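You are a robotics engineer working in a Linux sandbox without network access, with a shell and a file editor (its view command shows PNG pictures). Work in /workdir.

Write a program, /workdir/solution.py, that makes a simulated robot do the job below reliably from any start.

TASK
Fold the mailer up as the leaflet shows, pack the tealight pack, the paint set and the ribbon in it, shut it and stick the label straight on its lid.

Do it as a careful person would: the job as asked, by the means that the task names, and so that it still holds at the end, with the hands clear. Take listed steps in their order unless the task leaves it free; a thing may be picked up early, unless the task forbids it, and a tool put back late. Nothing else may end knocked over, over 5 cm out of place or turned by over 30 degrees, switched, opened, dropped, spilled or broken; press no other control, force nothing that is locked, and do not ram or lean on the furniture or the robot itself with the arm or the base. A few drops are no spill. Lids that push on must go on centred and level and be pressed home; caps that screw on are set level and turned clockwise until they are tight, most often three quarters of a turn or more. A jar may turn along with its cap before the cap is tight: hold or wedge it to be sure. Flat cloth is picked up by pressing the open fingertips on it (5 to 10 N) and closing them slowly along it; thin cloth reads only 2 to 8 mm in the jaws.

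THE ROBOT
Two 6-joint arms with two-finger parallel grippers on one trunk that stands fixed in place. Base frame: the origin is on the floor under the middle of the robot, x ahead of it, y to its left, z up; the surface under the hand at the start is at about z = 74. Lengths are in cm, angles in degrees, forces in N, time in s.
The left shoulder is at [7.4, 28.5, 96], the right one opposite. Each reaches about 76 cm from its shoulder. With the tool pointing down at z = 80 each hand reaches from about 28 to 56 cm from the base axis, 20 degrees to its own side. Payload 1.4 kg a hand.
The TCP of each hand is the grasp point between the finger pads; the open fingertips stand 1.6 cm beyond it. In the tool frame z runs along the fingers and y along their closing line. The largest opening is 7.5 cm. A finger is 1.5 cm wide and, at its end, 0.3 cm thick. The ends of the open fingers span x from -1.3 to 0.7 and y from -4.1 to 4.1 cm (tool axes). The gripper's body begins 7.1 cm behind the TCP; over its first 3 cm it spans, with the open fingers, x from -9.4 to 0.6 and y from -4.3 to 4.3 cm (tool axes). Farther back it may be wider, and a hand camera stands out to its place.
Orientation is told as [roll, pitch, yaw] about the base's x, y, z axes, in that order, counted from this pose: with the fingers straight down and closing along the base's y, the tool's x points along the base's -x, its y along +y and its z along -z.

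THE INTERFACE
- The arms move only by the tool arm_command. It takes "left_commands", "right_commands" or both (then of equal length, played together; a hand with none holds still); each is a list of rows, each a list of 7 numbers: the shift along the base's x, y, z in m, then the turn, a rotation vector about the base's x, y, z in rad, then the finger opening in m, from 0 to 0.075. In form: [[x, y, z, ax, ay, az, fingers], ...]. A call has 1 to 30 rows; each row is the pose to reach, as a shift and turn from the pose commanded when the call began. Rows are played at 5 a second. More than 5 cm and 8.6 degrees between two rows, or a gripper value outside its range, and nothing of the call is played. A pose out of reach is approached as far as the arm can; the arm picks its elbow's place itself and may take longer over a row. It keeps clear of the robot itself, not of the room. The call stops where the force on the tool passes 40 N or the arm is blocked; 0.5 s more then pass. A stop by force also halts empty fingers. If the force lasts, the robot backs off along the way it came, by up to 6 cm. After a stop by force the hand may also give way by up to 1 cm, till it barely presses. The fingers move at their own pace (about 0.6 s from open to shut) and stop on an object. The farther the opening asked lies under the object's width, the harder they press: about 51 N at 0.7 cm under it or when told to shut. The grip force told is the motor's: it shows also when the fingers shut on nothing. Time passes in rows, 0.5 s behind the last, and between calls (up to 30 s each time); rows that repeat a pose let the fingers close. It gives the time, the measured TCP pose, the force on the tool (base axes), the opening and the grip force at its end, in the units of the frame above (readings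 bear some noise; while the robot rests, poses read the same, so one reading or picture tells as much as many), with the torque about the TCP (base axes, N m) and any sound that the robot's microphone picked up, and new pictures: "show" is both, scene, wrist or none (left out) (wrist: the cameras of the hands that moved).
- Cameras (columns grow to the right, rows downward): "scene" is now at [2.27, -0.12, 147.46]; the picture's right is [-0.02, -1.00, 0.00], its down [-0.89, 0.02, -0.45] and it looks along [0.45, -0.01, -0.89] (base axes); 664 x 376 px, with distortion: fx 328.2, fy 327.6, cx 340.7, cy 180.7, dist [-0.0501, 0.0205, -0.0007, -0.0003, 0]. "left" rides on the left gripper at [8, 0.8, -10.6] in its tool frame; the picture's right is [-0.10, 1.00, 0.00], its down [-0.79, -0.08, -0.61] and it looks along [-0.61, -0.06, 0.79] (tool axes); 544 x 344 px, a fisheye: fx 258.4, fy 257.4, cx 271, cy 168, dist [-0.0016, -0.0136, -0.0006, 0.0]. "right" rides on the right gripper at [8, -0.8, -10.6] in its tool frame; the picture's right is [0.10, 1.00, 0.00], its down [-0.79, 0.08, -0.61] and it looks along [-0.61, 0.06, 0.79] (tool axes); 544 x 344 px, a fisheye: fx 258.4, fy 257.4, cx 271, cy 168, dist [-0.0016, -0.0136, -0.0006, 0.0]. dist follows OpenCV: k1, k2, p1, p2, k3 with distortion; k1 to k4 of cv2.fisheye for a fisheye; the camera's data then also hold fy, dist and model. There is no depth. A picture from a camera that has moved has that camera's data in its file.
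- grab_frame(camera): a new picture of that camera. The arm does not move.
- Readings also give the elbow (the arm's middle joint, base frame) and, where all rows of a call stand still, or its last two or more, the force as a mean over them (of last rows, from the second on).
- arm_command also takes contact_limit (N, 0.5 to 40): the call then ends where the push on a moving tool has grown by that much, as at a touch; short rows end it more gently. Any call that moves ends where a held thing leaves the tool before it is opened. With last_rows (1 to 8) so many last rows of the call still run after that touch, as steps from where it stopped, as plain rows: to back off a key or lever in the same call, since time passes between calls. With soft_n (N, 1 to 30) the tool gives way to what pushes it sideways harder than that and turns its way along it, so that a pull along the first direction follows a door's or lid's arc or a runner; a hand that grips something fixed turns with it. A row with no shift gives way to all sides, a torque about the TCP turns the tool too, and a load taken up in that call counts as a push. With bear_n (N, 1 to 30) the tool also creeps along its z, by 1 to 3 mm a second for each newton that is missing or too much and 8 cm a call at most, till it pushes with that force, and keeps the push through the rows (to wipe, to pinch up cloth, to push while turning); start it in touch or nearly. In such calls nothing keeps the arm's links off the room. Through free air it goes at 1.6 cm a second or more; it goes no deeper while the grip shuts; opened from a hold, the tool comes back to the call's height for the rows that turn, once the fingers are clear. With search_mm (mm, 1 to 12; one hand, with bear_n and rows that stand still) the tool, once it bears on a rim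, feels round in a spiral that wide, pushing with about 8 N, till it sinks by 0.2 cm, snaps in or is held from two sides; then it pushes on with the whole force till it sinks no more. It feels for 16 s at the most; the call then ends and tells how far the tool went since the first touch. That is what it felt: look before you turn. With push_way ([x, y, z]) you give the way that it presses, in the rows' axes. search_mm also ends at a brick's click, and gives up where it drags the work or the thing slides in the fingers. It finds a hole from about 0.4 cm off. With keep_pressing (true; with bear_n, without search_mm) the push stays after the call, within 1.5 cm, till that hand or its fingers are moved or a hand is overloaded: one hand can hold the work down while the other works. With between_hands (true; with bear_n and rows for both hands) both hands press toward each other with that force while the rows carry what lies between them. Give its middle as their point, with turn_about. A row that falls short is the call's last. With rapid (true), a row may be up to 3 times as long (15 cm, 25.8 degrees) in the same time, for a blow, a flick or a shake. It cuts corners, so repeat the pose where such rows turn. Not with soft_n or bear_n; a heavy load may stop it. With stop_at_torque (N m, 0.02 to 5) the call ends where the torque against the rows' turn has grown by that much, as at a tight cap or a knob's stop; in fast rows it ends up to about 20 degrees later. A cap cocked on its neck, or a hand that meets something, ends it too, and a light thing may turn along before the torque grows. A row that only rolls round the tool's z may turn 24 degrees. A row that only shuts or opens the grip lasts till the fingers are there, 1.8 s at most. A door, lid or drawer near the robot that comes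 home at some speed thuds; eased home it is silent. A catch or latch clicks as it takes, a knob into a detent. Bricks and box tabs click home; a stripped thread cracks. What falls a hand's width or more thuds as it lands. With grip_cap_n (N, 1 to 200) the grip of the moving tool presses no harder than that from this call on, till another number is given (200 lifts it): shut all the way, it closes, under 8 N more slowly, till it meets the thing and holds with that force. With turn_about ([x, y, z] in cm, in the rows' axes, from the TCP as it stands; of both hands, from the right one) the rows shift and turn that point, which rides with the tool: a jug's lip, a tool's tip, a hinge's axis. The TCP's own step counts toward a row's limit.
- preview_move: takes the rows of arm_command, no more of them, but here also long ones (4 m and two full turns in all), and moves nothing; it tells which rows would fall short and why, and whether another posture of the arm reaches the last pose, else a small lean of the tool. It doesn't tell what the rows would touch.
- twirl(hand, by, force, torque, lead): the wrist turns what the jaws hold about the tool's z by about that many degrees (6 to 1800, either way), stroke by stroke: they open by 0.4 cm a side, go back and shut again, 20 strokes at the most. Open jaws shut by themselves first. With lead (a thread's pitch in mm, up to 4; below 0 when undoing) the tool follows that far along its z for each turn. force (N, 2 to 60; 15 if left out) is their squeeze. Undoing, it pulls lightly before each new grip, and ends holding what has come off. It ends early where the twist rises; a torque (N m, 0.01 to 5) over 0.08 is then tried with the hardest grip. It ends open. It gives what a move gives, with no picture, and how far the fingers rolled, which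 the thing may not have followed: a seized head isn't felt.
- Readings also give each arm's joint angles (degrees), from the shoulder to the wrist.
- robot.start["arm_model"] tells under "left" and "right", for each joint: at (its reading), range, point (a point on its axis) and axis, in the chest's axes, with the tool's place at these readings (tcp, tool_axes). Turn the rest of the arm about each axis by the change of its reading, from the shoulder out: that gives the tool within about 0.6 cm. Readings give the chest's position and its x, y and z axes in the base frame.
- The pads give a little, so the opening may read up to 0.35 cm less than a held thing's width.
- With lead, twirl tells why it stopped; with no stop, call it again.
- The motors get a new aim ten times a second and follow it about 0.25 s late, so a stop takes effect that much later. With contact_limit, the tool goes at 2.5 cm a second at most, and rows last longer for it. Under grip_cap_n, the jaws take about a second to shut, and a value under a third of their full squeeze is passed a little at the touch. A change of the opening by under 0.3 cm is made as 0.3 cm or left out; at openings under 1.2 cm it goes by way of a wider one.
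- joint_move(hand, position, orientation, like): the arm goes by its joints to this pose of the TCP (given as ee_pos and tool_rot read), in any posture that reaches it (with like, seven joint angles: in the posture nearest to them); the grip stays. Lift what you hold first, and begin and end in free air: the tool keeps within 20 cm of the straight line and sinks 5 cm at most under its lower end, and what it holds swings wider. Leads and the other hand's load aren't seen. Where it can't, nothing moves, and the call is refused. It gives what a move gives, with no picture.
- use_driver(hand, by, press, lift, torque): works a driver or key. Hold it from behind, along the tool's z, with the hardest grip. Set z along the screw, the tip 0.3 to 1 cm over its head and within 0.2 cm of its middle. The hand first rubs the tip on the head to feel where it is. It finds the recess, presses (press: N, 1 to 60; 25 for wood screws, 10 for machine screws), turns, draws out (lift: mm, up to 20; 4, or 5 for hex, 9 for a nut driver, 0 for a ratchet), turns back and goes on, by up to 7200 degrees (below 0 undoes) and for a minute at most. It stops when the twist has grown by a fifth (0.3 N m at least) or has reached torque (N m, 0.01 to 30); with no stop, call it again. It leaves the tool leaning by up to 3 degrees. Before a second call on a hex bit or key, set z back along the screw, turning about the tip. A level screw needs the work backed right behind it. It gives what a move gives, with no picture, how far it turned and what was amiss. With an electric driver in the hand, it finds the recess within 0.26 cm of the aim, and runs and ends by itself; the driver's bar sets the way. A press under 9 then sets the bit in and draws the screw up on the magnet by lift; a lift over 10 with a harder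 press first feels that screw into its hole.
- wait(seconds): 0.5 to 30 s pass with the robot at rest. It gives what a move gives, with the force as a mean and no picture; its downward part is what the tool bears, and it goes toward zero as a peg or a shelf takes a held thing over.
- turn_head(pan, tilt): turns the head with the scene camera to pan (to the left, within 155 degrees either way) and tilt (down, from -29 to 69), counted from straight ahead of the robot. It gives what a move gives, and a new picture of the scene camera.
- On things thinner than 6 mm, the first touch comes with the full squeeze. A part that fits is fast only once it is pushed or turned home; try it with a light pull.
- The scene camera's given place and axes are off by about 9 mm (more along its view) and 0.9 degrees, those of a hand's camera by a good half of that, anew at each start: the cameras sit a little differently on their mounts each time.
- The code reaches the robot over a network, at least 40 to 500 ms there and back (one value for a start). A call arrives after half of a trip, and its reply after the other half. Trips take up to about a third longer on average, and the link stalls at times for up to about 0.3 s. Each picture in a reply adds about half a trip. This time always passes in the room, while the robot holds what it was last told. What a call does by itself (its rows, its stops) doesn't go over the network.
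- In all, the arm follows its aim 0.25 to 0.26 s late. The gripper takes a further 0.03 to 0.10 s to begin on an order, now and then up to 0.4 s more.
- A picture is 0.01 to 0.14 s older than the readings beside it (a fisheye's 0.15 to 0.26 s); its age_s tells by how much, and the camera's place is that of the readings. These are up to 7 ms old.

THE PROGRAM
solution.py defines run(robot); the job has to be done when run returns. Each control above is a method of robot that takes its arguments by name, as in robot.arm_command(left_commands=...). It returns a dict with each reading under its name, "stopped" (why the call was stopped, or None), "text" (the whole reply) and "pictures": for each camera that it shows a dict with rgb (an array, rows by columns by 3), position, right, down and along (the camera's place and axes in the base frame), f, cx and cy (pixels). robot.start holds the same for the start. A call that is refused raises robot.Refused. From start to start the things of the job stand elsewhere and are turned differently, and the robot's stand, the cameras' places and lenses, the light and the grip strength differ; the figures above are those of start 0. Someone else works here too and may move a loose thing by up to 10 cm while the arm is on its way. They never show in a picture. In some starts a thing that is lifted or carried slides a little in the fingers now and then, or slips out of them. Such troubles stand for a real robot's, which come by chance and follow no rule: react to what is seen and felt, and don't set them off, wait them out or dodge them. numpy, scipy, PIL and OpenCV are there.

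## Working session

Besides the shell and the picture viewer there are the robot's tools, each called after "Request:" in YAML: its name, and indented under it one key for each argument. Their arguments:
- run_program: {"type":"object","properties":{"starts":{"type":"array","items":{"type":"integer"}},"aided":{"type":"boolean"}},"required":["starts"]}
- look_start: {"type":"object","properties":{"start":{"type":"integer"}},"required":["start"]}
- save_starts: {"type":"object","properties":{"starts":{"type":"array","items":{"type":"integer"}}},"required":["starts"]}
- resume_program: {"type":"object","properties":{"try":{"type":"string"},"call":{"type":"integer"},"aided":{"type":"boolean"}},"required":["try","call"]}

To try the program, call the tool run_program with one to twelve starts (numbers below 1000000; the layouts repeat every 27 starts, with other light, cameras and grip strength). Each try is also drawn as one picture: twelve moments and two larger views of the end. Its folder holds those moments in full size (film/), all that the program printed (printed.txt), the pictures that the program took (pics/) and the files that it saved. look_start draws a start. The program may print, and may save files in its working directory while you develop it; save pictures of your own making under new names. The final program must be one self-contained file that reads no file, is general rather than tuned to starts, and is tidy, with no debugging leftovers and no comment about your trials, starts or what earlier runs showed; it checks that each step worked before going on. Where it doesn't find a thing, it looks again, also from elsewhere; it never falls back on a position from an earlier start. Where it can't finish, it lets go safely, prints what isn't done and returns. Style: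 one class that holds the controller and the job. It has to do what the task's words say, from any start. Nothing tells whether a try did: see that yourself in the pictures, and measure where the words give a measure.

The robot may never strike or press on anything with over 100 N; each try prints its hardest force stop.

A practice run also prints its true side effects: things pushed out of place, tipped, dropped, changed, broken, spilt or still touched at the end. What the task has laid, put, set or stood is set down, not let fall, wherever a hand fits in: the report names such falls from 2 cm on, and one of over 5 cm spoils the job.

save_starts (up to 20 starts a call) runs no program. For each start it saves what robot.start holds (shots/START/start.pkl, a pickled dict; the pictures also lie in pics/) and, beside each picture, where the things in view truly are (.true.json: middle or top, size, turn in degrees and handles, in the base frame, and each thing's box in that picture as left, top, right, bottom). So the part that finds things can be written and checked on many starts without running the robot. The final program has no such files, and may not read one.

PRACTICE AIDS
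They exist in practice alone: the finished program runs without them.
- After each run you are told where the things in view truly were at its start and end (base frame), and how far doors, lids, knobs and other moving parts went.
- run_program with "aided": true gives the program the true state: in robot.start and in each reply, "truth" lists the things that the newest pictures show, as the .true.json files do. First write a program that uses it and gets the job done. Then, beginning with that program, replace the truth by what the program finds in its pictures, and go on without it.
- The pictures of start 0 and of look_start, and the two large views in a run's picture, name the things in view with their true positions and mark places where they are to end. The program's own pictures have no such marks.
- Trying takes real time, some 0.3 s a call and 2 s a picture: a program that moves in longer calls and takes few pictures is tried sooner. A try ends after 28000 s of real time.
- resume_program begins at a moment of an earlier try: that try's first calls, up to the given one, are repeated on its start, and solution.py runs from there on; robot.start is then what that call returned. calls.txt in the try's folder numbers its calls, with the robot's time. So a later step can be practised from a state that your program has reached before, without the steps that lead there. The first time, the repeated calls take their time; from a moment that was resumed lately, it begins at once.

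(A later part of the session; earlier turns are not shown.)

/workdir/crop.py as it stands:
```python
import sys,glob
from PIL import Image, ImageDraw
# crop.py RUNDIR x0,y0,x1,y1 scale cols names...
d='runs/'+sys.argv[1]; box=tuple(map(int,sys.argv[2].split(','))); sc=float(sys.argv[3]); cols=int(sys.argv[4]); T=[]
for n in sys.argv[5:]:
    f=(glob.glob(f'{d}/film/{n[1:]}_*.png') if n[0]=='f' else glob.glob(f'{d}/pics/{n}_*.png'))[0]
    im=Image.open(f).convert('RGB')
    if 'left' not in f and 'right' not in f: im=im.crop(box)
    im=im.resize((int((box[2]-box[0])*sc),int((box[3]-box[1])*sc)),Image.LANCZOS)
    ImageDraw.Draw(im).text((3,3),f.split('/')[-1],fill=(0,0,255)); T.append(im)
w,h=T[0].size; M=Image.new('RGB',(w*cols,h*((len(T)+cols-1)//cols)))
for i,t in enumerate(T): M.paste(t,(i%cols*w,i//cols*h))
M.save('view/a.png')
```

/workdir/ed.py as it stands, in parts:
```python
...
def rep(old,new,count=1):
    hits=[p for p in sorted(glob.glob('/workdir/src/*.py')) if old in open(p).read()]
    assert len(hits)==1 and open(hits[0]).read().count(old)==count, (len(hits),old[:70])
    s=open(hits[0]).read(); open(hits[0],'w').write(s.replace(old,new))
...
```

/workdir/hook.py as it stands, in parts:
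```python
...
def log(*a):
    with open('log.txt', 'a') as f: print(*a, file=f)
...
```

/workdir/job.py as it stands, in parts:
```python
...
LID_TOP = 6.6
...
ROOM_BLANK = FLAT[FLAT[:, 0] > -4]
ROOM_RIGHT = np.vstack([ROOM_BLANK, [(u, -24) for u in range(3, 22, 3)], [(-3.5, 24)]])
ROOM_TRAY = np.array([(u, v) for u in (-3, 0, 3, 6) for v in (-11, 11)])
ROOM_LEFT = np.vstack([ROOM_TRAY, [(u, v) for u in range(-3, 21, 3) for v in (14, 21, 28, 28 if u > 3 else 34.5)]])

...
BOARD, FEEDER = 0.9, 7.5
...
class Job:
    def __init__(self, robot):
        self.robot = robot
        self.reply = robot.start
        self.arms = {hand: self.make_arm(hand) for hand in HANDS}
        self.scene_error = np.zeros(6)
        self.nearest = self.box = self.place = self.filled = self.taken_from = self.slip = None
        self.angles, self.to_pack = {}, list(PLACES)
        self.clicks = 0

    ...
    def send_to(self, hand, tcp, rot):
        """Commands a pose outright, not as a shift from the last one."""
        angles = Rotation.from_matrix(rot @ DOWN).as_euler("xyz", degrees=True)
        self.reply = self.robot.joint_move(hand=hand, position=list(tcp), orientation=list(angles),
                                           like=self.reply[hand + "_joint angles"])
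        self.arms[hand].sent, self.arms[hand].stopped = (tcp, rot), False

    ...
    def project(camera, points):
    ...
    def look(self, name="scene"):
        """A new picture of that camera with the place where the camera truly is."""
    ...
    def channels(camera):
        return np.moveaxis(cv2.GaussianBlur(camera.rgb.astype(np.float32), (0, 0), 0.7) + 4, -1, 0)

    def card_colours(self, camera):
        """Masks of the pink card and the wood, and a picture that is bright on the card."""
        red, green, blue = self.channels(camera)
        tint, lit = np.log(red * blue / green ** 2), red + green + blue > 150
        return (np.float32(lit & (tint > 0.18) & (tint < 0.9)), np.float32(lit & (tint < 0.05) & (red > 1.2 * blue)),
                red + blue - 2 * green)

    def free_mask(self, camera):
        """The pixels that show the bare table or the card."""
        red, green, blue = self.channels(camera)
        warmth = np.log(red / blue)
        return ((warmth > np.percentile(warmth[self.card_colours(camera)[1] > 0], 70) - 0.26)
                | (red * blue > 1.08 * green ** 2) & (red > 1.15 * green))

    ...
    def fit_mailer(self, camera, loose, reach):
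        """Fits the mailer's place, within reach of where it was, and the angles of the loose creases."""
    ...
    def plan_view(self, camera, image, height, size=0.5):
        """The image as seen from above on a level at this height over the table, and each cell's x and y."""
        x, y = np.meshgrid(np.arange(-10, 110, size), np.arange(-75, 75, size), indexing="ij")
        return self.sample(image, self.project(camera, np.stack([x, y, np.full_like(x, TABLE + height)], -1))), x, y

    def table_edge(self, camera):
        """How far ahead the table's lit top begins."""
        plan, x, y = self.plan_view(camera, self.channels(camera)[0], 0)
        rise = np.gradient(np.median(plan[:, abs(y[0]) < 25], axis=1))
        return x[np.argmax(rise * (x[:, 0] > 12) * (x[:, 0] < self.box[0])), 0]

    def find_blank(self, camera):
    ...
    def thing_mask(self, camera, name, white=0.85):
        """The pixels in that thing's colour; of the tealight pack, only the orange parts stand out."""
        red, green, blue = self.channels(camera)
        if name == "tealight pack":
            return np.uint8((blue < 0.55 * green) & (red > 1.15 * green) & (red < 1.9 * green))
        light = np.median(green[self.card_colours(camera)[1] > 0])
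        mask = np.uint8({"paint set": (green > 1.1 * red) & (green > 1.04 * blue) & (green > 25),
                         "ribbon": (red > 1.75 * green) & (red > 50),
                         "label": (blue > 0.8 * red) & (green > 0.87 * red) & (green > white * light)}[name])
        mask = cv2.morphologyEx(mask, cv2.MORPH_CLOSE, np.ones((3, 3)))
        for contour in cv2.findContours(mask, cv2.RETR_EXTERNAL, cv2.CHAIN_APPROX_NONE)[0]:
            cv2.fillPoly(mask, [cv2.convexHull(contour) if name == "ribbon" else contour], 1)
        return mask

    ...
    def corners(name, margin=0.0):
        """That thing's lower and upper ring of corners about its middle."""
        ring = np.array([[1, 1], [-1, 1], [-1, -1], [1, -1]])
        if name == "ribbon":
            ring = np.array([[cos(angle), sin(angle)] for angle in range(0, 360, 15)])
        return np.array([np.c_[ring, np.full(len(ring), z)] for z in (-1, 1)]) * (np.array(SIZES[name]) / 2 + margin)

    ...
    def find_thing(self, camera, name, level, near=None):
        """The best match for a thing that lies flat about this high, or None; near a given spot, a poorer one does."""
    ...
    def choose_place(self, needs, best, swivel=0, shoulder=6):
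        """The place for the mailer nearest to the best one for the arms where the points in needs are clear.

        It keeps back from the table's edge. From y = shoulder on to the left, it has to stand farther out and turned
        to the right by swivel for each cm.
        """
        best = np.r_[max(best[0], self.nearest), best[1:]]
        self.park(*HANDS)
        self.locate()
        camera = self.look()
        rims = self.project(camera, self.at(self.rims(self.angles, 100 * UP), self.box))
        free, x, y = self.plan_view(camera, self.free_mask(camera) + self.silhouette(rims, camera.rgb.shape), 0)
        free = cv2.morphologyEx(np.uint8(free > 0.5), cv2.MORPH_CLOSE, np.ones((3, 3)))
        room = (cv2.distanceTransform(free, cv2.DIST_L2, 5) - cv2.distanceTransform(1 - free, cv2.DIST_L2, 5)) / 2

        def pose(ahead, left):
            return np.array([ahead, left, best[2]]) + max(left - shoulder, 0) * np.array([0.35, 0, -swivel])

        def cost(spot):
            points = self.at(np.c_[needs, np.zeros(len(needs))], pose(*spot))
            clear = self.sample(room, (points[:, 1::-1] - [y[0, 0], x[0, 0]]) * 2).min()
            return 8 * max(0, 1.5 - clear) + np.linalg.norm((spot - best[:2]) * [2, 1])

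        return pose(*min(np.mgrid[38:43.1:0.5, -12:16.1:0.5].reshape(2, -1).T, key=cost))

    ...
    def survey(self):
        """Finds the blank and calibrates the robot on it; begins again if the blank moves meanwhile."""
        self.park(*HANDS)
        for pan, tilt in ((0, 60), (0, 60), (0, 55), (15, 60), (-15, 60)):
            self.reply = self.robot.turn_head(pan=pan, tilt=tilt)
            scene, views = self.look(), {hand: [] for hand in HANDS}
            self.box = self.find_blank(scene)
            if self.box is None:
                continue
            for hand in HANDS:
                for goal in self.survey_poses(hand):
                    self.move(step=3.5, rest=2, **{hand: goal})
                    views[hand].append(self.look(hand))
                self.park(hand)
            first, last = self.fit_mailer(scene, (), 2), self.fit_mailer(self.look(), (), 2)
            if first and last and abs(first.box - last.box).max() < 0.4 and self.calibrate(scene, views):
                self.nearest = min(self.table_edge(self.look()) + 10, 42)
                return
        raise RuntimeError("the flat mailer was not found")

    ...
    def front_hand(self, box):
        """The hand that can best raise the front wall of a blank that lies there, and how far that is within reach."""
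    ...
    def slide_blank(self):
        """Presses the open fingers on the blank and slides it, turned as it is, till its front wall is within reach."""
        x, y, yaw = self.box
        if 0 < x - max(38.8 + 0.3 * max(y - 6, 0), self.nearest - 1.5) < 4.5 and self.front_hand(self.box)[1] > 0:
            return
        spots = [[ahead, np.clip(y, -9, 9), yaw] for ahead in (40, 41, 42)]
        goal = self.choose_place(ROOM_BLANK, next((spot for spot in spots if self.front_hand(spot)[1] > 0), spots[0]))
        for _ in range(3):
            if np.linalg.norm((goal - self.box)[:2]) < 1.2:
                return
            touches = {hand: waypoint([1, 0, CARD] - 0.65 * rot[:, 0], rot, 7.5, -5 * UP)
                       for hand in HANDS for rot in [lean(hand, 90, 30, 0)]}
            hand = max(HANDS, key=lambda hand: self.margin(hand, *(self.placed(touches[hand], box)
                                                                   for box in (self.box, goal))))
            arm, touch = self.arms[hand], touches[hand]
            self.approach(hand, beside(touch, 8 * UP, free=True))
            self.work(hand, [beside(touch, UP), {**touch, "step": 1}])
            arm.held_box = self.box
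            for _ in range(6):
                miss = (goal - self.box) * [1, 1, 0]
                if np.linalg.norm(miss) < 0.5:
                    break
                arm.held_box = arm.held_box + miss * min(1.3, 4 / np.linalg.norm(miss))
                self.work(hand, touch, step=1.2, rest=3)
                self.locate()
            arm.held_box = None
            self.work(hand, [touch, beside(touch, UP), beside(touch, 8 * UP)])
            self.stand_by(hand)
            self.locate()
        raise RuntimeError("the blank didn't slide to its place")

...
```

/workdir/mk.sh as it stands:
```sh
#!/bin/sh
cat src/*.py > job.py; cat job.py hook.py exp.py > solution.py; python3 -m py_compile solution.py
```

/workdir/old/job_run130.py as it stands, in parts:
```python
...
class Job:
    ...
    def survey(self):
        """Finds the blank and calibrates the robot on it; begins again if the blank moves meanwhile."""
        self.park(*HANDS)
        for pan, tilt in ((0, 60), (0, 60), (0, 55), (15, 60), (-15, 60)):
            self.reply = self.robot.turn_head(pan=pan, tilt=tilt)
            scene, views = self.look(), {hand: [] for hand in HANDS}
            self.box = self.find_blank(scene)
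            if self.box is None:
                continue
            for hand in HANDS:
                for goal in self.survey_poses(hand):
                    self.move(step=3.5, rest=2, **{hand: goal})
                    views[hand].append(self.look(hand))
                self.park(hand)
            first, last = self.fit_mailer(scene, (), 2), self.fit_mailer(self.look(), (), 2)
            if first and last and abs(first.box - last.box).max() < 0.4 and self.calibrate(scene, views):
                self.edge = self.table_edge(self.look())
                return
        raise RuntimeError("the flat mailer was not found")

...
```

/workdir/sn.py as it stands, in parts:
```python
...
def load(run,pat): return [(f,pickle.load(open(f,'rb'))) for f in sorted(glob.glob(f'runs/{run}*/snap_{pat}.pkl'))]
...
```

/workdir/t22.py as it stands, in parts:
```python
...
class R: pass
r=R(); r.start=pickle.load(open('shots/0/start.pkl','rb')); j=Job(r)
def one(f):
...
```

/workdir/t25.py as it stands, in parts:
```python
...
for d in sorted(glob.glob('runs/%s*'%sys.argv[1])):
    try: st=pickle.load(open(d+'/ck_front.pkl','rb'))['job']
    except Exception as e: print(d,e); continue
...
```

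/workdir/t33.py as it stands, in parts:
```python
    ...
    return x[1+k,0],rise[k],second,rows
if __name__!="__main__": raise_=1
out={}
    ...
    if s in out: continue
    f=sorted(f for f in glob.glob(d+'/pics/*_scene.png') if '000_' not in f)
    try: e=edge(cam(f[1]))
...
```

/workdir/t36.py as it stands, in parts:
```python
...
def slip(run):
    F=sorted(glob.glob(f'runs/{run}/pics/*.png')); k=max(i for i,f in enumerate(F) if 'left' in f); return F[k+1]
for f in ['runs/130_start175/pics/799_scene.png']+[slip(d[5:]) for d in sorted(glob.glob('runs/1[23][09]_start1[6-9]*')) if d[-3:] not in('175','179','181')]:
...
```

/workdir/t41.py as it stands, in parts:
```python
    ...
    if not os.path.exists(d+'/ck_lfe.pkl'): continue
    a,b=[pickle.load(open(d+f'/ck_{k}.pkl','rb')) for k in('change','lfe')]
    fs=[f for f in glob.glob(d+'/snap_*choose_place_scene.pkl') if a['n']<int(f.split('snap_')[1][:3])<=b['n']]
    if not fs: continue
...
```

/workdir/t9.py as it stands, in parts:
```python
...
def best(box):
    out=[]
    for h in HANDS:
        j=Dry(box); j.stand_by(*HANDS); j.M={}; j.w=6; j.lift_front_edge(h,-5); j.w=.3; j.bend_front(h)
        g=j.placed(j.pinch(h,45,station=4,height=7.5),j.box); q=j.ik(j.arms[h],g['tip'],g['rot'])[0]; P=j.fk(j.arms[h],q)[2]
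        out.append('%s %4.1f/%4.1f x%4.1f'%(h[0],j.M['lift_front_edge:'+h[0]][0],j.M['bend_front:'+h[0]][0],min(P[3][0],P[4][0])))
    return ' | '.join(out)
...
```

```bash
cd /workdir; cat runs/139_start202/pics/067_scene.json; cat > t42.py <<'EOF'
import sys,glob,json,pickle
import numpy as np, cv2
from job import *
def cam_of(p):
    m=json.load(open(p[:-4]+'.json'))
    g=lambda *k:next(m[x] for x in k if x in m)
    axes=Rotation.from_matrix(np.array([m['right'],m['down'],m['along']]).T).as_matrix()
    return SimpleNamespace(rgb=cv2.imread(p)[...,::-1].copy(),position=np.array(m['position']),axes=axes,dist=m['dist'],fisheye=m['model']=='fisheye',focal=np.array([g('f','fx'),m['fy']]),centre=np.array([m['cx'],m['cy']]))
class R:
    Refused=Exception
    start=pickle.load(open('shots/0/start.pkl','rb'))
def setup(d):
    p=sorted(glob.glob(d+'/pics/*_scene.png'))[3]
    cam=cam_of(p); j=Job(R()); j.box=j.find_blank(cam)
    if j.box is None: return None,None
    f=j.fit_mailer(cam,(),2); j.box=f.box
    j.edge=j.table_edge(cam); j.nearest=min(j.edge+10,42)
    j.park=lambda *a:None; j.locate=lambda *a:None; j.look=lambda *a:cam; j.clear_of_trunk=lambda *a:True
    return j,cam
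if __name__=='__main__':
  seen=set()
  for d in sorted(glob.glob('runs/13[069]_start*')+glob.glob('runs/129_start*'),reverse=True):
    n=int(d.split('start')[1])
    if n%27 in seen: continue
    j,cam=setup(d)
    if j is None: print(d,'none'); continue
    seen.add(n%27)
    x,y,yaw=j.box; fh=j.front_hand(j.box)
    off=x - max(38.8 + 0.3 * max(y - 6, 0), j.nearest - 1.5)
    spots = [[ahead, np.clip(y, -9, 9), yaw] for ahead in (40, 41, 42)]
    goal = j.choose_place(ROOM_BLANK, next((spot for spot in spots if j.front_hand(spot)[1] > 0), spots[0]))
    print(n%27,d[5:].replace('_start',':'),j.box.round(1),'edge',j.edge,'off %.1f'%off,fh[0],'%.1f'%fh[1],'SLIDE' if not(0<off<4.5 and fh[1]>0) else '',goal.round(1), '%.1f'%j.front_hand(goal)[1])
EOF
python t42.py | sort -n
```

```text
{"position": [2.69, -0.02, 147.84], "right": [-0.0016, -1.0, 0.0], "down": [-0.8665, 0.0014, -0.4992], "along": [0.4992, -0.0008, -0.8665], "f": 282.8, "cx": 340.7, "cy": 180.7, "fy": 282.2, "dist": [-0.0501, 0.0205, -0.0007, -0.0003, 0], "model": "radial", "age_s": 0.038}0 136:189 [37.6  2.7  3.1] edge 25.5 off -1.2 left 3.8 SLIDE [40.   2.5  3.1] 3.8
1 136:190 [36.1 -1.8 -1.3] edge 24.0 off -2.7 left 4.9 SLIDE [40.  -2.  -1.3] 3.2
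2 139:218 [ 42.8 -15.   26.2] edge 29.5 off 4.0 left 2.7  [43.  -9.  26.2] 5.9
3 136:192 [ 39.4 -13.3 -19.5] edge 27.5 off 0.6 right 1.8  [ 40.   -9.  -19.5] 4.0
4 139:220 [35.1  3.5  0.4] edge 20.5 off -3.7 right 5.8 SLIDE [39.5  4.   0.4] 3.3
5 130:194 [43.3 -2.9  5.4] edge 33.0 off 2.8 left 1.8  [42.  -3.   5.4] 3.0
6 139:195 [ 36.1   1.8 -28.1] edge 24.0 off -2.7 right 10.1 SLIDE [ 40.    2.  -28.1] 10.0
7 139:196 [ 32.   -3.5 -13. ] edge 17.5 off -6.8 right 4.2 SLIDE [ 38.   -3.5 -13. ] 5.1
8 139:197 [31.  -5.2  2. ] edge 17.5 off -7.8 left 6.8 SLIDE [38.  -5.5  2. ] 4.6
9 139:198 [41.2  2.  23.6] edge 30.0 off 2.4 left 9.0  [41.5  1.  23.6] 9.7
10 139:199 [36.1 -2.9  1. ] edge 20.5 off -2.7 left 5.7 SLIDE [40. -3.  1.] 2.9
11 139:200 [38.4  7.1  1.8] edge 23.5 off -0.8 right 2.4 SLIDE [40.4  7.   1.8] 2.6
12 139:201 [44.8 -8.2 -7.8] edge 29.5 off 6.0 right 1.8 SLIDE [40.  -8.  -7.8] 2.6
13 139:202 [47.2 -5.2 27.3] edge 34.0 off 6.7 left 4.0 SLIDE [ 43.  -12.   27.3] 4.6
14 139:203 [ 32.9  12.  -10.1] edge 19.5 off -7.7 right 8.0 SLIDE [ 38.5   7.5 -10.1] 5.8
15 130:177 [45.8 -2.9 19.9] edge 33.0 off 5.3 left 3.9 SLIDE [43.  -3.  19.9] 6.6
16 130:178 [33.6 -2.1 11.3] edge 19.0 off -5.2 left 7.3 SLIDE [38.  -3.5 11.3] 8.5
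17 130:179 [45.5 -3.5  6. ] edge 34.5 off 5.0 left -1.8 SLIDE [42.  -3.5  6. ] 3.3
18 130:180 [33.1  8.3 -9.1] edge 23.5 off -6.4 right 9.8 SLIDE [40.9  8.5 -9.1] 2.9
19 136:208 [ 30.6 -11.8  19.8] edge 17.0 off -8.2 left 10.4 SLIDE [38.   3.5 19.8] 6.6
20 136:182 [ 41.   -6.4 -23.6] edge 27.5 off 2.2 right 6.5  [ 40.   -6.5 -23.6] 6.2
21 136:183 [ 43.8  12.7 -17.6] edge 29.5 off 3.0 right 0.7  [ 41.    9.  -17.6] 5.0
22 136:184 [36.6 -5.2 -5.1] edge 24.5 off -2.2 left 2.9 SLIDE [39.5 -5.  -5.1] 3.5
23 136:185 [ 39.2   3.7 -17.4] edge 29.0 off 0.4 right 9.1  [ 40.    3.5 -17.4] 8.4
24 139:213 [36.  16.   7.9] edge 23.5 off -5.8 left -2.2 SLIDE [41.  14.5  7.9] 0.6
25 136:187 [ 30.9   7.4 -11.2] edge 17.5 off -8.3 right 9.9 SLIDE [ 41.1  10.5 -11.2] 2.4
26 130:188 [45.9 -6.7 23.1] edge 34.0 off 5.4 left 3.4 SLIDE [43.  -7.  23.1] 5.9
```

```bash
cd /workdir; cat runs/139_start200/printed.txt; ls runs/139_start200/pics | grep png | tail -32 | tr '\n' ' '; ls runs/139_start200/film
```

```text
Trying to stick the label on: the label isn't in the fingers.
Trying to stick the label on: the label was not found.
Trying to stick the label on: the label was not found.
Not done: stick the label on.
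820_scene.png 821_left.png 824_scene.png 851_scene.png 852_left.png 855_scene.png 856_scene.png 859_scene.png 862_left.png 865_left.png 900_scene.png 913_scene.png 916_scene.png 917_scene.png 920_scene.png 923_left.png 926_left.png 929_left.png 932_left.png 935_left.png 938_left.png 953_scene.png 956_scene.png 957_scene.png 960_scene.png 963_left.png 966_left.png 969_left.png 972_left.png 975_left.png 978_left.png 993_scene.png 00_0s.png
01_422s.png
02_613s.png
03_667s.png
04_724s.png
05_763s.png
06_815s.png
07_853s.png
08_933s.png
09_950s.png
10_986s.png
11_1023s.png
```

```bash
cd /workdir; python crop.py 139_start200 100,20,560,340 1.3 2 865 900 913 916
```

```text
(no output)
```

View /workdir/view/a.png

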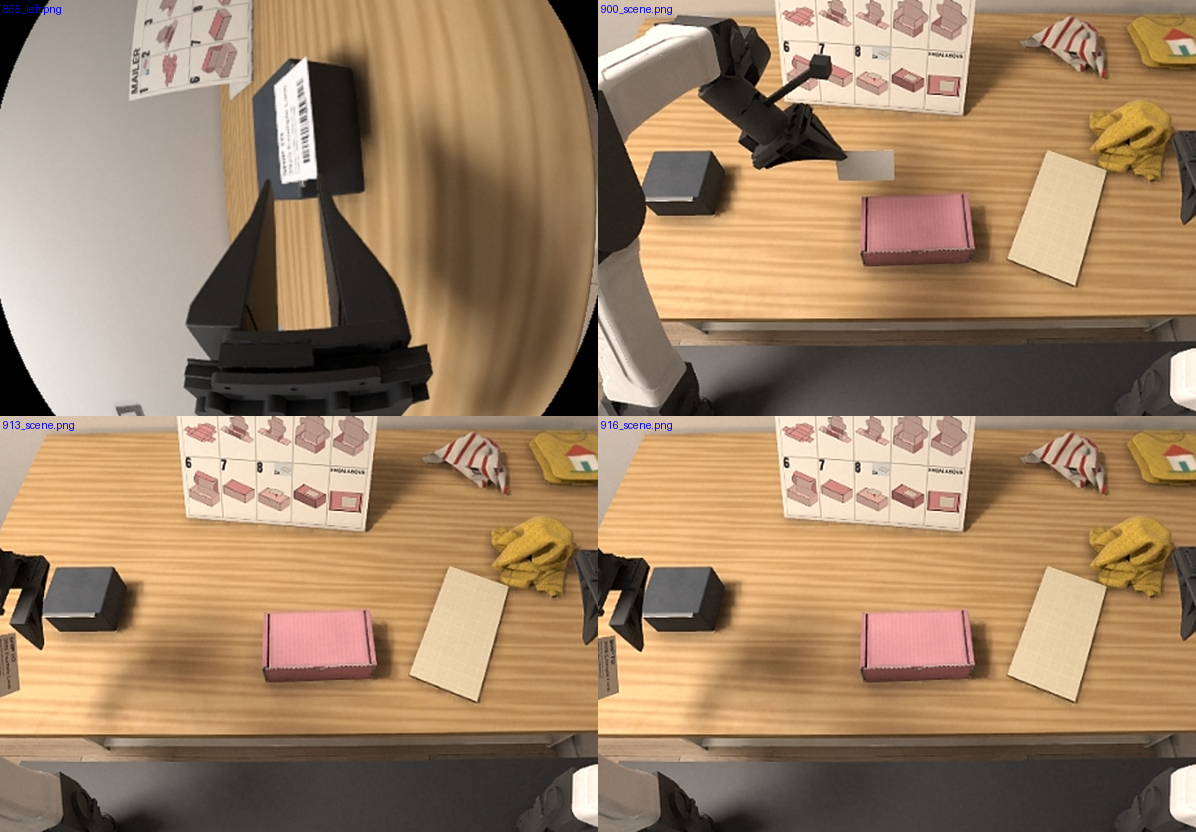

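```bash
cd /workdir; cat > t43.py <<'EOF'
import sys,glob,json,pickle,os,re
import numpy as np, cv2
from t42 import *
# the hanging-label picture: the scene picture that follows the last two or more left pictures near the end
out=[]
for d in sorted(glob.glob('runs/1[23]*_start*')):
    ps=sorted(glob.glob(d+'/pics/*.png'),key=lambda p:int(os.path.basename(p).split('_')[0]))
    ns=[int(os.path.basename(p).split('_')[0]) for p in ps]
    for i in range(2,len(ps)):
        if 'scene' in ps[i] and 'left' in ps[i-1] and 'left' in ps[i-2] and ns[i]-ns[i-1]>24 and ns[i]>600:
            out.append(ps[i])
print(len(out)); pickle.dump(out,open('st/hang.pkl','wb'))
T=[]
for p in out:
    cam=cam_of(p); c=Job.project(cam,np.array([42,7,94.])).astype(int)
    im=cv2.resize(cam.rgb[max(c[1]-30,0):c[1]+30,c[0]-45:c[0]+45],(135,90)); cv2.putText(im,p.split('/')[1].replace('_start',':'),(2,10),0,0.35,(0,0,255)); T.append(im)
while len(T)%9: T.append(T[0]*0)
cv2.imwrite('view/a.png',np.vstack([np.hstack(T[i:i+9]) for i in range(0,len(T),9)])[...,::-1])
EOF
python t43.py
```

```text
62
```

View /workdir/view/a.png

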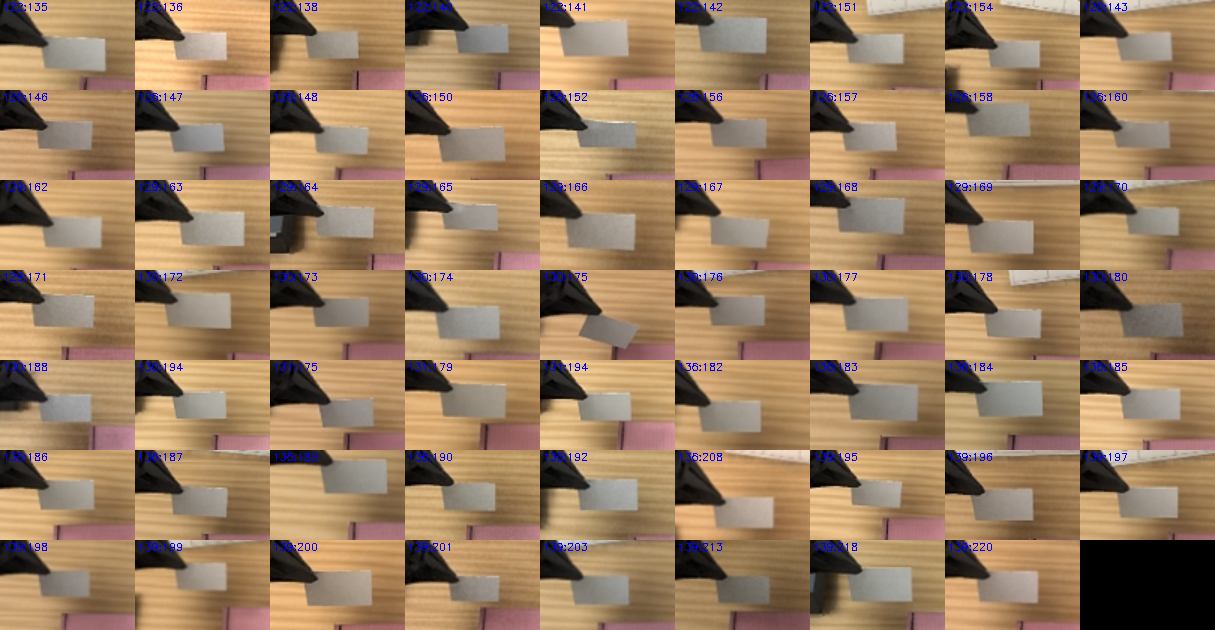

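```bash
cd /workdir; cat > t44.py <<'EOF'
from t42 import *
j=Job(R()); rows=[]
for p in pickle.load(open('st/hang.pkl','rb')):
    cam=cam_of(p); r,g,b=j.channels(cam); wood=j.card_colours(cam)[1]>0
    W=np.array([np.median(c[wood]) for c in (r,g,b)])
    c=j.project(cam,np.array([42,7,94.])).astype(int); s=np.s_[max(c[1]-30,0):c[1]+30,c[0]-45:c[0]+45]
    w=np.log(r/b)[s]; ww=np.median(np.log(r/b)[wood]); gr=np.log(r/g)[s]; gw=np.median(np.log(r/g)[wood])
    m=np.uint8((w<ww-0.22)&(g[s]>0.45*W[1])&(gr<gw-0.05))
    n,lab,st,_=cv2.connectedComponentsWithStats(m); k=lab[25:40,35:55]; k=np.bincount(k[k>0]).argmax(); m=cv2.erode(np.uint8(lab==k),np.ones((3,3)))>0
    pk=j.card_colours(cam)[0]>0
    rows.append([ww,gw,np.median(w[m]),*np.percentile(w[m]-ww,[50,95]),np.percentile(w-ww,50),np.median(gr[m]),*np.percentile(gr[m]-gw,[50,95]),np.percentile(g[s][m]/W[1],5),np.median(np.log(r/b)[pk])-ww,np.median(np.log(r/g)[pk])-gw,j.thing_mask(cam,'label',0.6)[s][m].mean()])
    if rows[-1][-1]<0.97: print(p,np.round(rows[-1],2))
np.set_printoptions(suppress=True,linewidth=200,precision=2)
print('ww gw w dw50 dw95 bg gr dgr50 dgr95 bright pinkw pinkgr cover')
print(np.percentile(rows,[0,10,50,90,100],axis=0))
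EOF
python t44.py
```

```text
runs/139_start200/pics/900_scene.png [ 0.53  0.22  0.22 -0.32 -0.28  0.1   0.1  -0.12 -0.11  0.85 -0.1   0.19
  0.6 ]
ww gw w dw50 dw95 bg gr dgr50 dgr95 bright pinkw pinkgr cover
[[ 0.34  0.14  0.   -0.47 -0.39 -0.03 -0.01 -0.17 -0.14  0.81 -0.25  0.14  0.6 ]
 [ 0.35  0.16  0.05 -0.43 -0.37 -0.    0.01 -0.16 -0.13  0.85 -0.22  0.15  1.  ]
 [ 0.48  0.18  0.11 -0.38 -0.33  0.05  0.04 -0.14 -0.12  0.9  -0.16  0.17  1.  ]
 [ 0.54  0.21  0.15 -0.25 -0.23  0.19  0.07 -0.11 -0.1   1.   -0.01  0.21  1.  ]
 [ 0.58  0.23  0.22 -0.23 -0.22  0.23  0.1  -0.1  -0.09  1.18  0.01  0.22  1.  ]]
```

```bash
cd /workdir; cp job.py old/job_pre140.py; cat > t45.py <<'EOF'
from t42 import *
import os
j=Job(R()); rows=[]
np.set_printoptions(suppress=True,linewidth=200,precision=2)
def stats(cam,m):
    r,g,b=j.channels(cam); wood=j.card_colours(cam)[1]>0
    w=np.log(r/b); p=np.percentile(w[wood],70)
    return [p,*np.percentile(w[m],[50,90]),*np.percentile(w[m]-p,[50,90]),np.percentile(w[wood]-p,30),*np.percentile(np.log(r/g)[m],[50,90]),np.percentile(g[m],30)/np.median(g[wood])]
H,F,L=[],[],[]
for p in pickle.load(open('st/hang.pkl','rb')):
    cam=cam_of(p); r,g,b=j.channels(cam); wood=j.card_colours(cam)[1]>0
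    c=j.project(cam,np.array([42,7,94.])).astype(int); s=np.s_[max(c[1]-30,0):c[1]+30,c[0]-45:c[0]+45]
    w=np.log(r/b)[s]; ww=np.median(np.log(r/b)[wood]); gr=np.log(r/g)[s]; gw=np.median(np.log(r/g)[wood])
    m=np.uint8((w<ww-0.22)&(g[s]>0.45*np.median(g[wood]))&(gr<gw-0.05))
    n,lab,st,_=cv2.connectedComponentsWithStats(m); k=lab[25:40,35:55]; k=np.bincount(k[k>0]).argmax(); m=cv2.erode(np.uint8(lab==k),np.ones((3,3)))>0
    M=np.zeros(g.shape,bool); M[s]=m; H.append(stats(cam,M))
    d=os.path.dirname(p); ps=sorted(glob.glob(d+'/*.png'),key=lambda p:int(os.path.basename(p).split('_')[0])); i=ps.index(p)
    for q,out,level in ((ps[i-1],F,FEEDER),(ps[-1],L,LID_TOP)):
        cam=cam_of(q)
        if level==LID_TOP:
            pl,x,y=j.plan_view(cam,j.card_colours(cam)[0],6.6); pl=cv2.erode(cv2.morphologyEx(np.uint8(pl>0.5),cv2.MORPH_CLOSE,np.ones((21,21))),np.ones((15,15)))
            if not pl.any(): continue
            j.box=np.array([x[pl>0].mean(),y[pl>0].mean(),0])
        else: j.box=np.array([0,0,0.])
        f=j.find_thing(cam,'label',level)
        if not f: print('none',q); continue
        M=np.zeros(cam.rgb.shape[:2],np.uint8); cv2.fillConvexPoly(M,np.int32(j.project(cam,j.corners('label',-0.5)[0]*[1,1,0]@f.rot.T+f.centre)),1)
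        out.append(stats(cam,M>0)+[f.score])
print('p70 w50 w90 dw50 dw90 wood30 gr50 gr90 bright score')
for A in (H,F,L): print(len(A)); print(np.percentile(A,[0,10,50,90,100],axis=0))
EOF
time python t45.py
```

```text
none runs/122_start136/pics/742_left.png
none runs/122_start138/pics/851_scene.png
none runs/122_start140/pics/762_scene.png
none runs/126_start147/pics/923_scene.png
none runs/126_start150/pics/761_scene.png
none runs/126_start156/pics/1143_scene.png
none runs/129_start164/pics/912_scene.png
none runs/129_start165/pics/870_scene.png
none runs/129_start171/pics/810_scene.png
none runs/130_start175/pics/892_scene.png
none runs/130_start176/pics/885_left.png
none runs/130_start188/pics/756_left.png
none runs/130_start188/pics/835_scene.png
none runs/130_start194/pics/713_left.png
none runs/130_start194/pics/798_scene.png
none runs/131_start175/pics/978_scene.png
none runs/131_start179/pics/811_scene.png
none runs/131_start194/pics/719_left.png
none runs/131_start194/pics/803_scene.png
none runs/136_start183/pics/843_scene.png
none runs/136_start185/pics/759_left.png
none runs/136_start185/pics/838_scene.png
none runs/136_start189/pics/850_scene.png
none runs/136_start190/pics/761_left.png
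none runs/139_start198/pics/820_scene.png
none runs/139_start200/pics/993_scene.png
none runs/139_start203/pics/868_left.png
none runs/139_start218/pics/886_scene.png
p70 w50 w90 dw50 dw90 wood30 gr50 gr90 bright score
62
[[ 0.49  0.    0.04 -0.51 -0.47 -0.36 -0.01  0.01  0.88]
 [ 0.54  0.05  0.09 -0.49 -0.45 -0.3   0.01  0.03  0.94]
 [ 0.58  0.11  0.14 -0.47 -0.44 -0.28  0.04  0.06  1.  ]
 [ 0.63  0.15  0.19 -0.45 -0.43 -0.19  0.07  0.09  1.1 ]
 [ 0.67  0.22  0.25 -0.44 -0.4  -0.09  0.1   0.11  1.21]]
54
[[ 0.44 -0.15 -0.14 -0.65 -0.6  -0.07 -0.1  -0.1   1.52  0.78]
 [ 0.55 -0.01 -0.   -0.61 -0.59 -0.06 -0.01 -0.    1.57  0.79]
 [ 0.61  0.01  0.03 -0.59 -0.58 -0.05  0.    0.01  1.67  0.88]
 [ 0.65  0.04  0.07 -0.56 -0.56 -0.05  0.02  0.04  1.77  0.94]
 [ 0.67  0.08  0.09 -0.55 -0.54 -0.04  0.05  0.05  1.83  0.96]]
42
[[ 0.5  -0.05 -0.03 -0.6  -0.57 -0.36 -0.04 -0.02  1.47  0.89]
 [ 0.54 -0.02  0.   -0.58 -0.56 -0.29 -0.01  0.    1.5   0.93]
 [ 0.59  0.02  0.03 -0.57 -0.55 -0.19  0.01  0.02  1.56  0.94]
 [ 0.62  0.06  0.08 -0.55 -0.54 -0.1   0.03  0.05  1.59  0.95]
 [ 0.64  0.07  0.1  -0.52 -0.49 -0.07  0.04  0.09  1.63  0.96]]
real	0m45.963s
user	0m44.120s
sys	0m1.441s
```

```bash
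cd /workdir; cat ed.py; cat > e2.py <<'EOF'
from ed import *
rep('''        red, green, blue = self.channels(camera)
        warmth = np.log(red / blue)
        return ((warmth > np.percentile(warmth[self.card_colours(camera)[1] > 0], 70) - 0.26)
                | (red * blue > 1.08 * green ** 2) & (red > 1.15 * green))
''','''        red, green, blue = self.channels(camera)
        return (self.paleness(camera) < 0.26) | (red * blue > 1.08 * green ** 2) & (red > 1.15 * green)
''')
rep('''    def free_mask(self, camera):
''','''    def paleness(self, camera):
        """How much less warm than the table's wood each pixel is, whatever the colour of the light."""
        red, _, blue = self.channels(camera)
        warmth = np.log(red / blue)
        return np.percentile(warmth[self.card_colours(camera)[1] > 0], 70) - warmth

    def free_mask(self, camera):
''')
rep('''                         "label": (blue > 0.8 * red) & (green > 0.87 * red) & (green > white * light)}[name])
''','''                         "label": (self.paleness(camera) > 0.34) & (green > 0.85 * red) & (green > white * light)
                         }[name])
''')
rep('''        self.nearest = self.box = self.place''','''        self.edge = self.nearest = self.box = self.place''')
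rep('''                self.nearest = min(self.table_edge(self.look()) + 10, 42)
''','''                self.edge = self.table_edge(self.look())
                self.nearest = min(self.edge + 10, 42)
''')
rep('''        free = cv2.morphologyEx(np.uint8(free > 0.5), cv2.MORPH_CLOSE, np.ones((3, 3)))
''','''        free = cv2.morphologyEx(np.uint8((free > 0.5) | (x < self.edge + 1.5)), cv2.MORPH_CLOSE, np.ones((3, 3)))
''')
rep('''            return 8 * max(0, 1.5 - clear) + np.linalg.norm((spot - best[:2]) * [2, 1])
''','''            overhang = max(0, self.edge + 1.5 - points[:, 0].min())
            return 8 * max(0, 1.5 - clear) + 3 * overhang + np.linalg.norm((spot - best[:2]) * [2, 1])
''')
rep('''        if 0 < x - max(38.8 + 0.3 * max(y - 6, 0), self.nearest - 1.5) < 4.5 and self.front_hand(self.box)[1] > 0:
''','''        if (max(38.8 + 0.3 * max(y - 6, 0), self.nearest - 1.5) < x < max(43.5, self.edge + 15.5)
                and self.front_hand(self.box)[1] > 0):
''')
rep('''                if np.linalg.norm(miss) < 0.5:
                    break
''','''                if np.linalg.norm(miss) < 0.5 or np.linalg.norm((arm.held_box - self.box)[:2]) > 6:
                    break
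''')
EOF
PYTHONPATH=. python e2.py; ./mk.sh; cp job.py solution.py; sed -i "s/'SLIDE' if not(0<off<4.5 and fh\[1\]>0)/'SLIDE' if not(0<off and x<max(43.5,j.edge+15.5) and fh[1]>0)/" t42.py; python t42.py | sort -n; grep -h -A1 "slide_blank" runs/12[026]_start*/log.txt | grep -c . 
```

```text
import glob
def rep(old,new,count=1):
    hits=[p for p in sorted(glob.glob('/workdir/src/*.py')) if old in open(p).read()]
    assert len(hits)==1 and open(hits[0]).read().count(old)==count, (len(hits),old[:70])
    s=open(hits[0]).read(); open(hits[0],'w').write(s.replace(old,new))
def method(name,new):
    import re
    for p in sorted(glob.glob('/workdir/src/*.py')):
        s=open(p).read(); m=re.search(r'(    @staticmethod\n)?    def %s\(.*?\n(?=\n    (def |@|# ---)|\n*\Z)'%name,s,re.S)
        if m: open(p,'w').write(s[:m.start()]+(new.strip('\n')+'\n' if new else '')+s[m.end()+(0 if new else 1):]); return
    raise KeyError(name)
0 136:189 [37.6  2.7  3.1] edge 25.5 off -1.2 left 3.8 SLIDE [40.   2.5  3.1] 3.8
1 136:190 [36.1 -1.8 -1.3] edge 24.0 off -2.7 left 4.9 SLIDE [40.  -2.  -1.3] 3.2
2 139:218 [ 42.8 -15.   26.2] edge 29.5 off 4.0 left 2.7  [43.  -9.  26.2] 5.9
3 136:192 [ 39.4 -13.3 -19.5] edge 27.5 off 0.6 right 1.8  [ 40.5  -9.  -19.5] 4.2
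4 139:220 [35.1  3.5  0.4] edge 20.5 off -3.7 right 5.8 SLIDE [39.5  4.   0.4] 3.3
5 130:194 [43.3 -2.9  5.4] edge 33.0 off 2.8 left 1.8  [42.  -3.   5.4] 3.0
6 139:195 [ 36.1   1.8 -28.1] edge 24.0 off -2.7 right 10.1 SLIDE [ 40.    2.  -28.1] 10.0
7 139:196 [ 32.   -3.5 -13. ] edge 17.5 off -6.8 right 4.2 SLIDE [ 38.   -3.5 -13. ] 5.1
8 139:197 [31.  -5.2  2. ] edge 17.5 off -7.8 left 6.8 SLIDE [38.  -5.5  2. ] 4.6
9 139:198 [41.2  2.  23.6] edge 30.0 off 2.4 left 9.0  [44.2  9.5 23.6] 5.9
10 139:199 [36.1 -2.9  1. ] edge 20.5 off -2.7 left 5.7 SLIDE [40. -3.  1.] 2.9
11 139:200 [38.4  7.1  1.8] edge 23.5 off -0.8 right 2.4 SLIDE [40.4  7.   1.8] 2.6
12 139:201 [44.8 -8.2 -7.8] edge 29.5 off 6.0 right 1.8  [40.  -8.  -7.8] 2.6
13 139:202 [47.2 -5.2 27.3] edge 34.0 off 6.7 left 4.0  [43.  -5.  27.3] 8.0
14 139:203 [ 32.9  12.  -10.1] edge 19.5 off -7.7 right 8.0 SLIDE [ 38.5   7.5 -10.1] 5.8
15 130:177 [45.8 -2.9 19.9] edge 33.0 off 5.3 left 3.9  [43.  -3.  19.9] 6.6
16 130:178 [33.6 -2.1 11.3] edge 19.0 off -5.2 left 7.3 SLIDE [38.  -3.5 11.3] 8.5
17 130:179 [45.5 -3.5  6. ] edge 34.5 off 5.0 left -1.8 SLIDE [42.5 -3.5  6. ] 2.8
18 130:180 [33.1  8.3 -9.1] edge 23.5 off -6.4 right 9.8 SLIDE [40.9  8.5 -9.1] 2.9
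19 136:208 [ 30.6 -11.8  19.8] edge 17.0 off -8.2 left 10.4 SLIDE [38.   3.5 19.8] 6.6
20 136:182 [ 41.   -6.4 -23.6] edge 27.5 off 2.2 right 6.5  [ 41.5  -6.5 -23.6] 6.6
21 136:183 [ 43.8  12.7 -17.6] edge 29.5 off 3.0 right 0.7  [ 41.7   9.5 -17.6] 4.2
22 136:184 [36.6 -5.2 -5.1] edge 24.5 off -2.2 left 2.9 SLIDE [39.5 -5.  -5.1] 3.5
23 136:185 [ 39.2   3.7 -17.4] edge 29.0 off 0.4 right 9.1  [ 41.    3.5 -17.4] 7.5
24 139:213 [36.  16.   7.9] edge 23.5 off -5.8 left -2.2 SLIDE [41.  14.5  7.9] 0.6
25 136:187 [ 30.9   7.4 -11.2] edge 17.5 off -8.3 right 9.9 SLIDE [ 41.1  10.5 -11.2] 2.4
26 130:188 [45.9 -6.7 23.1] edge 34.0 off 5.4 left 3.4  [43.  -6.5 23.1] 6.1
577
```

```bash
cd /workdir; sed -i 's/+ 3 \* overhang/+ 2.5 * overhang/' src/3_sight.py; ./mk.sh; cp job.py solution.py; cat > t46.py <<'EOF'
import pickle,sys,glob,os,importlib.util
import numpy as np, cv2
import job as N
sp=importlib.util.spec_from_file_location('O','old/job_pre140.py'); O=importlib.util.module_from_spec(sp); sp.loader.exec_module(O)
from t42 import setup
n=0
for d in sorted(glob.glob('runs/12[26]_start*')+glob.glob('runs/13[178]_start*')):
    if not os.path.exists(d+'/ck_front.pkl'): continue
    ck={k:pickle.load(open(d+f'/ck_{k}.pkl','rb')) for k in('front','rfe','change','lfe','tea','lw') if os.path.exists(d+f'/ck_{k}.pkl')}
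    edge=None
    for a,b,room,best,kw in (('front','rfe','ROOM_RIGHT',lambda j:[39.5,np.clip(j.box[1],-1,3),-3*max(j.nearest-39.5,0)],dict(swivel=1.1)),('change','lfe','ROOM_LEFT',lambda j:[39,np.clip(j.box[1],-6,2),0],{}),('tea','lw','ROOM_TRAY',lambda j:[40,np.clip(j.box[1],-6,-1),0],dict(shoulder=-1))):
        if a not in ck or b not in ck: continue
        fs=sorted(f for f in glob.glob(d+'/snap_*choose_place_scene.pkl') if ck[a]['n']<int(f.split('snap_')[1].split('_')[0])<=ck[b]['n'])
        if not fs: continue
        sn=pickle.load(open(fs[0],'rb')); r=[]
        for M in (O,N):
            j=M.Job.__new__(M.Job); j.__dict__.update(ck[a]['job']); cam=sn['camera']; j.box,j.angles=sn['box'],sn['angles']
            if edge is None: edge=j.table_edge(cam)
            j.edge=edge; j.nearest=min(edge+10,42)
            j.park=lambda *a:None; j.locate=lambda *a:None; j.look=lambda *a:cam
            r.append(j.choose_place(getattr(M,room),best(j),**kw).round(1).tolist())
        n+=1
        if r[0]!=r[1]: print(d[5:].replace('_start',':'),room,edge,*r)
print(n)
EOF
python t46.py; grep -h "slide_blank" runs/126_start1[45]*/log.txt | cut -c1-110 | head -40
```

```text
131:175 ROOM_RIGHT 34.0 [42.0, 2.0, -7.5] [42.5, 2.0, -7.5]
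131:179 ROOM_RIGHT 33.5 [41.5, 6.0, -7.5] [42.2, 6.5, -8.0]
78
[70] slide_blank:964   | d[0.0,-0.0,0] R[0.8,0.6,8.3]F[0,0,1]g7.5/0
[73] slide_blank:965   | d[0.0,-0.0,-0] R[0.3,0.1,0.6]F[-3,-2,11]g7.5/0
[75] slide_blank:972   | d[1.5,0.3,-0] R[2.7,-0.1,0.9]F[-4,-1,10]g7.5/0
[78] slide_blank:972   | d[3.2,-0.4,1] R[5.5,-1.1,0.8]F[-4,0,8]g7.5/0
[81] slide_blank:972   | d[1.9,-0.6,0] R[4.9,-1.9,0.8]F[-4,0,6]g7.5/0
[84] slide_blank:975   | d[-0.3,0.2,-0] R[1.2,0.4,8.4]F[0,1,-1]g7.5/0
[86] slide_blank:976   | d[-0.3,0.2,-0] R[-5.5,-27.6,17.1]F[1,-2,0]g0.0/39
[70] slide_blank:964   | d[0.0,-0.0,-0] L[0.8,-0.6,8.4]F[-1,0,1]g7.5/0
[73] slide_blank:965   | d[0.0,-0.0,0] L[0.2,-0.1,0.6]F[-1,2,10]g7.5/0
[75] slide_blank:972   | d[0.9,-0.3,0] L[1.7,-0.4,0.8]F[-5,0,9]g7.5/0
[78] slide_blank:972   | d[0.9,-0.2,0] L[2.0,-0.2,0.8]F[-4,0,9]g7.5/0
[81] slide_blank:975   | d[-0.0,0.0,0] L[1.1,-0.5,8.6]F[0,0,-1]g7.5/0
[83] slide_blank:976   | d[-0.0,0.0,0] L[-2.7,27.8,17.0]F[1,0,0]g0.0/44
[70] slide_blank:964   | d[0.0,0.0,-0] L[0.7,-0.6,8.3]F[0,0,1]g7.5/0
[73] slide_blank:965   | d[-0.0,0.0,0] L[0.3,-0.3,0.6]F[-1,1,9]g7.5/0
[75] slide_blank:972   | d[1.2,-0.4,-0] L[2.2,-0.1,0.9]F[-6,1,10]g7.5/0
[78] slide_blank:972   | d[3.3,-0.2,-2] L[5.5,0.6,0.8]F[-4,0,6]g7.5/0
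[81] slide_blank:972   | d[3.0,0.2,-0] L[6.2,1.6,0.8]F[-4,-1,7]g7.5/0
[84] slide_blank:972   | d[1.1,0.3,-1] L[4.6,1.6,0.8]F[-4,0,6]g7.5/0
[87] slide_blank:975   | d[-0.5,-0.1,0] L[0.9,-0.4,8.5]F[0,-1,-2]g7.5/0
[89] slide_blank:976   | d[-0.5,-0.1,0] L[-8.5,26.2,16.9]F[2,0,0]g0.0/42
[70] slide_blank:964   | d[0.0,-0.0,0] R[0.9,0.4,8.4]F[0,-1,0]g7.5/0
[73] slide_blank:965   | d[-0.0,-0.0,-0] R[0.2,-0.1,0.5]F[-3,-2,8]g7.5/0
[75] slide_blank:972   | d[1.8,1.0,-0] R[2.6,1.1,0.6]F[-4,-3,10]g7.5/0
[78] slide_blank:972   | d[1.5,0.6,0] R[2.9,0.9,0.7]F[-3,-1,8]g7.5/0
[81] slide_blank:975   | d[0.1,0.0,0] R[1.0,0.4,8.5]F[0,1,-1]g7.5/0
[83] slide_blank:976   | d[0.1,0.0,0] R[-0.2,-28.3,17.0]F[2,-1,0]g0.0/44
[70] slide_blank:964   | d[-0.0,-0.0,0] R[0.9,0.5,8.7]F[-1,-2,0]g7.5/0
[73] slide_blank:965   | d[-0.0,0.0,-0] R[0.5,-0.2,0.4]F[-3,-2,11]g7.5/0
[75] slide_blank:972   | d[1.1,0.2,-0] R[2.0,0.2,0.5]F[-4,-1,7]g7.5/0
[78] slide_blank:972   | d[0.9,-0.0,-0] R[2.2,-0.1,0.5]F[-4,-1,7]g7.5/0
[81] slide_blank:975   | d[0.1,-0.0,0] R[1.2,0.4,8.5]F[0,0,0]g7.5/0
[83] slide_blank:976   | d[0.1,-0.0,0] R[5.0,-27.6,17.0]F[1,1,0]g0.0/44
```

```bash
cd /workdir; cat runs/139_start196/printed.txt; cat t39.py; python - <<'EOF'
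import glob,os
ps=sorted(glob.glob('runs/139_start196/pics/*.png'),key=lambda p:int(os.path.basename(p).split('_')[0]))
print(' '.join(os.path.basename(p)[:-4].replace('_scene','') for p in ps[20:110]))
EOF
ls runs/139_start196/film
```

```text
Trying to raise the front wall: the front wall's edge can't be lifted.
Trying to raise the front wall: the front wall's edge can't be lifted.
The mailer is folded, packed, shut and labelled.
import glob,re
for d in sorted(glob.glob('runs/1[123][0-9]_start*')):
    try: L=open(d+'/log.txt').read().split('\n')
    except Exception: continue
    if int(d[5:8])<118: continue
    rows=[l for l in L if 'lift_front_edge' in l and l.startswith('[')]
    out=[]; F=0
    for i in range(0,len(rows)-7,8):
        r=rows[i:i+8]
        def g(l):
            m=re.search(r' ([LR])\[([^\]]*)\]F\[([^\]]*)\]g([\d.]+)/(\d+)',l); return m[1],eval('['+m[2]+']'),float(m[4])
        F=re.search(r'F=(-?\d+)',r[5]); d7=re.search(r'd\[([^\]]*)\]',r[7])
        out.append(f"{g(r[0])[0]} u{g(r[3])[1][0]:.1f} z{g(r[3])[1][2]:.1f} w{g(r[4])[2]} w{g(r[5])[2]} F{F[1] if F else '-'} d[{d7[1] if d7 else ''}]")
    if out: print(d[5:].replace('_start',':'),' || '.join(out))
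063_right 066 067 070 071 072 077 078 081 086 089 092 097 105 135 138 143 144 151 182 185 190 191 194 199 202 207 214 246 266 269 270 271 276 277 284 319 322 327 328 331 336 339 342 347 354 381 384 389 390 397 430 461 464 465 466 471 472 490 508 521 530 533 546 551 556 557 558 563 589 590 595 606 607 608 615 616 625 642 651 652 655 660 673 676 681 686 687 688 693
00_0s.png
01_504s.png
02_678s.png
03_730s.png
04_774s.png
05_814s.png
06_853s.png
07_924s.png
08_954s.png
09_958s.png
10_1044s.png
11_1072s.png
```

```bash
cd /workdir; python crop.py 139_start196 230,90,500,290 1.1 4 067 105 135 138 151 182 185 207 214 246 266 269 284 319 322 354 381 384 397 430; sed -n 88,330p runs/139_start196/calls.txt | grep -v preview | awk '{printf "%s:%s%s ", $1,$2,($4=="arm_command"?"":substr($4,1,1))}'
```

```text
88:87.8g 92:90.6 94:93.5 95:93.5g 97:95.1 99:96.1 101:97.1 103:98.1 107:101.2 112:103.1 116:105.0 118:108.2 120:110.8 122:112.8 123:112.8g 125:115.4 126:115.4g 130:118.3 131:118.3g 132:118.5g 136:121.3 138:124.3 139:124.4g 141:126.0 147:129.2 154:131.4 161:138.1 163:140.7 165:143.3 167:145.3 168:145.3g 170:147.8 171:147.9g 175:150.7 176:150.8g 177:150.9g 179:154.8 180:154.9g 182:156.7 184:158.3 185:158.4g 187:160.0 188:160.1g 190:162.2 192:164.6 193:164.6g 197:167.4 199:170.2 200:170.2g 202:171.8 204:172.8 206:173.8 208:174.9 212:178.0 218:180.2 223:186.9 225:189.5 227:192.1 229:194.1 230:194.2g 232:196.7 234:198.5 236:199.9 238:201.9 240:203.3 242:205.3 244:207.9 245:208.7j 247:211.3 248:212.0j 249:212.1g 251:213.8 252:213.9g 253:214.0g 254:214.1g 258:215.3 259:215.3g 260:215.5g 264:218.3 266:221.3 267:221.3g 269:222.8 271:223.8 273:224.8 275:225.8 281:229.0 288:231.5 294:233.8 296:236.5 298:239.2 300:241.3 301:241.4g 303:243.9 304:244.0g 308:246.8 309:246.8g 310:247.0g 312:250.9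 313:250.9g 315:252.8 317:254.8 318:254.8g 320:256.5 321:256.5g 323:258.0 324:258.0g 326:260.3 328:262.7 329:262.7g 
```

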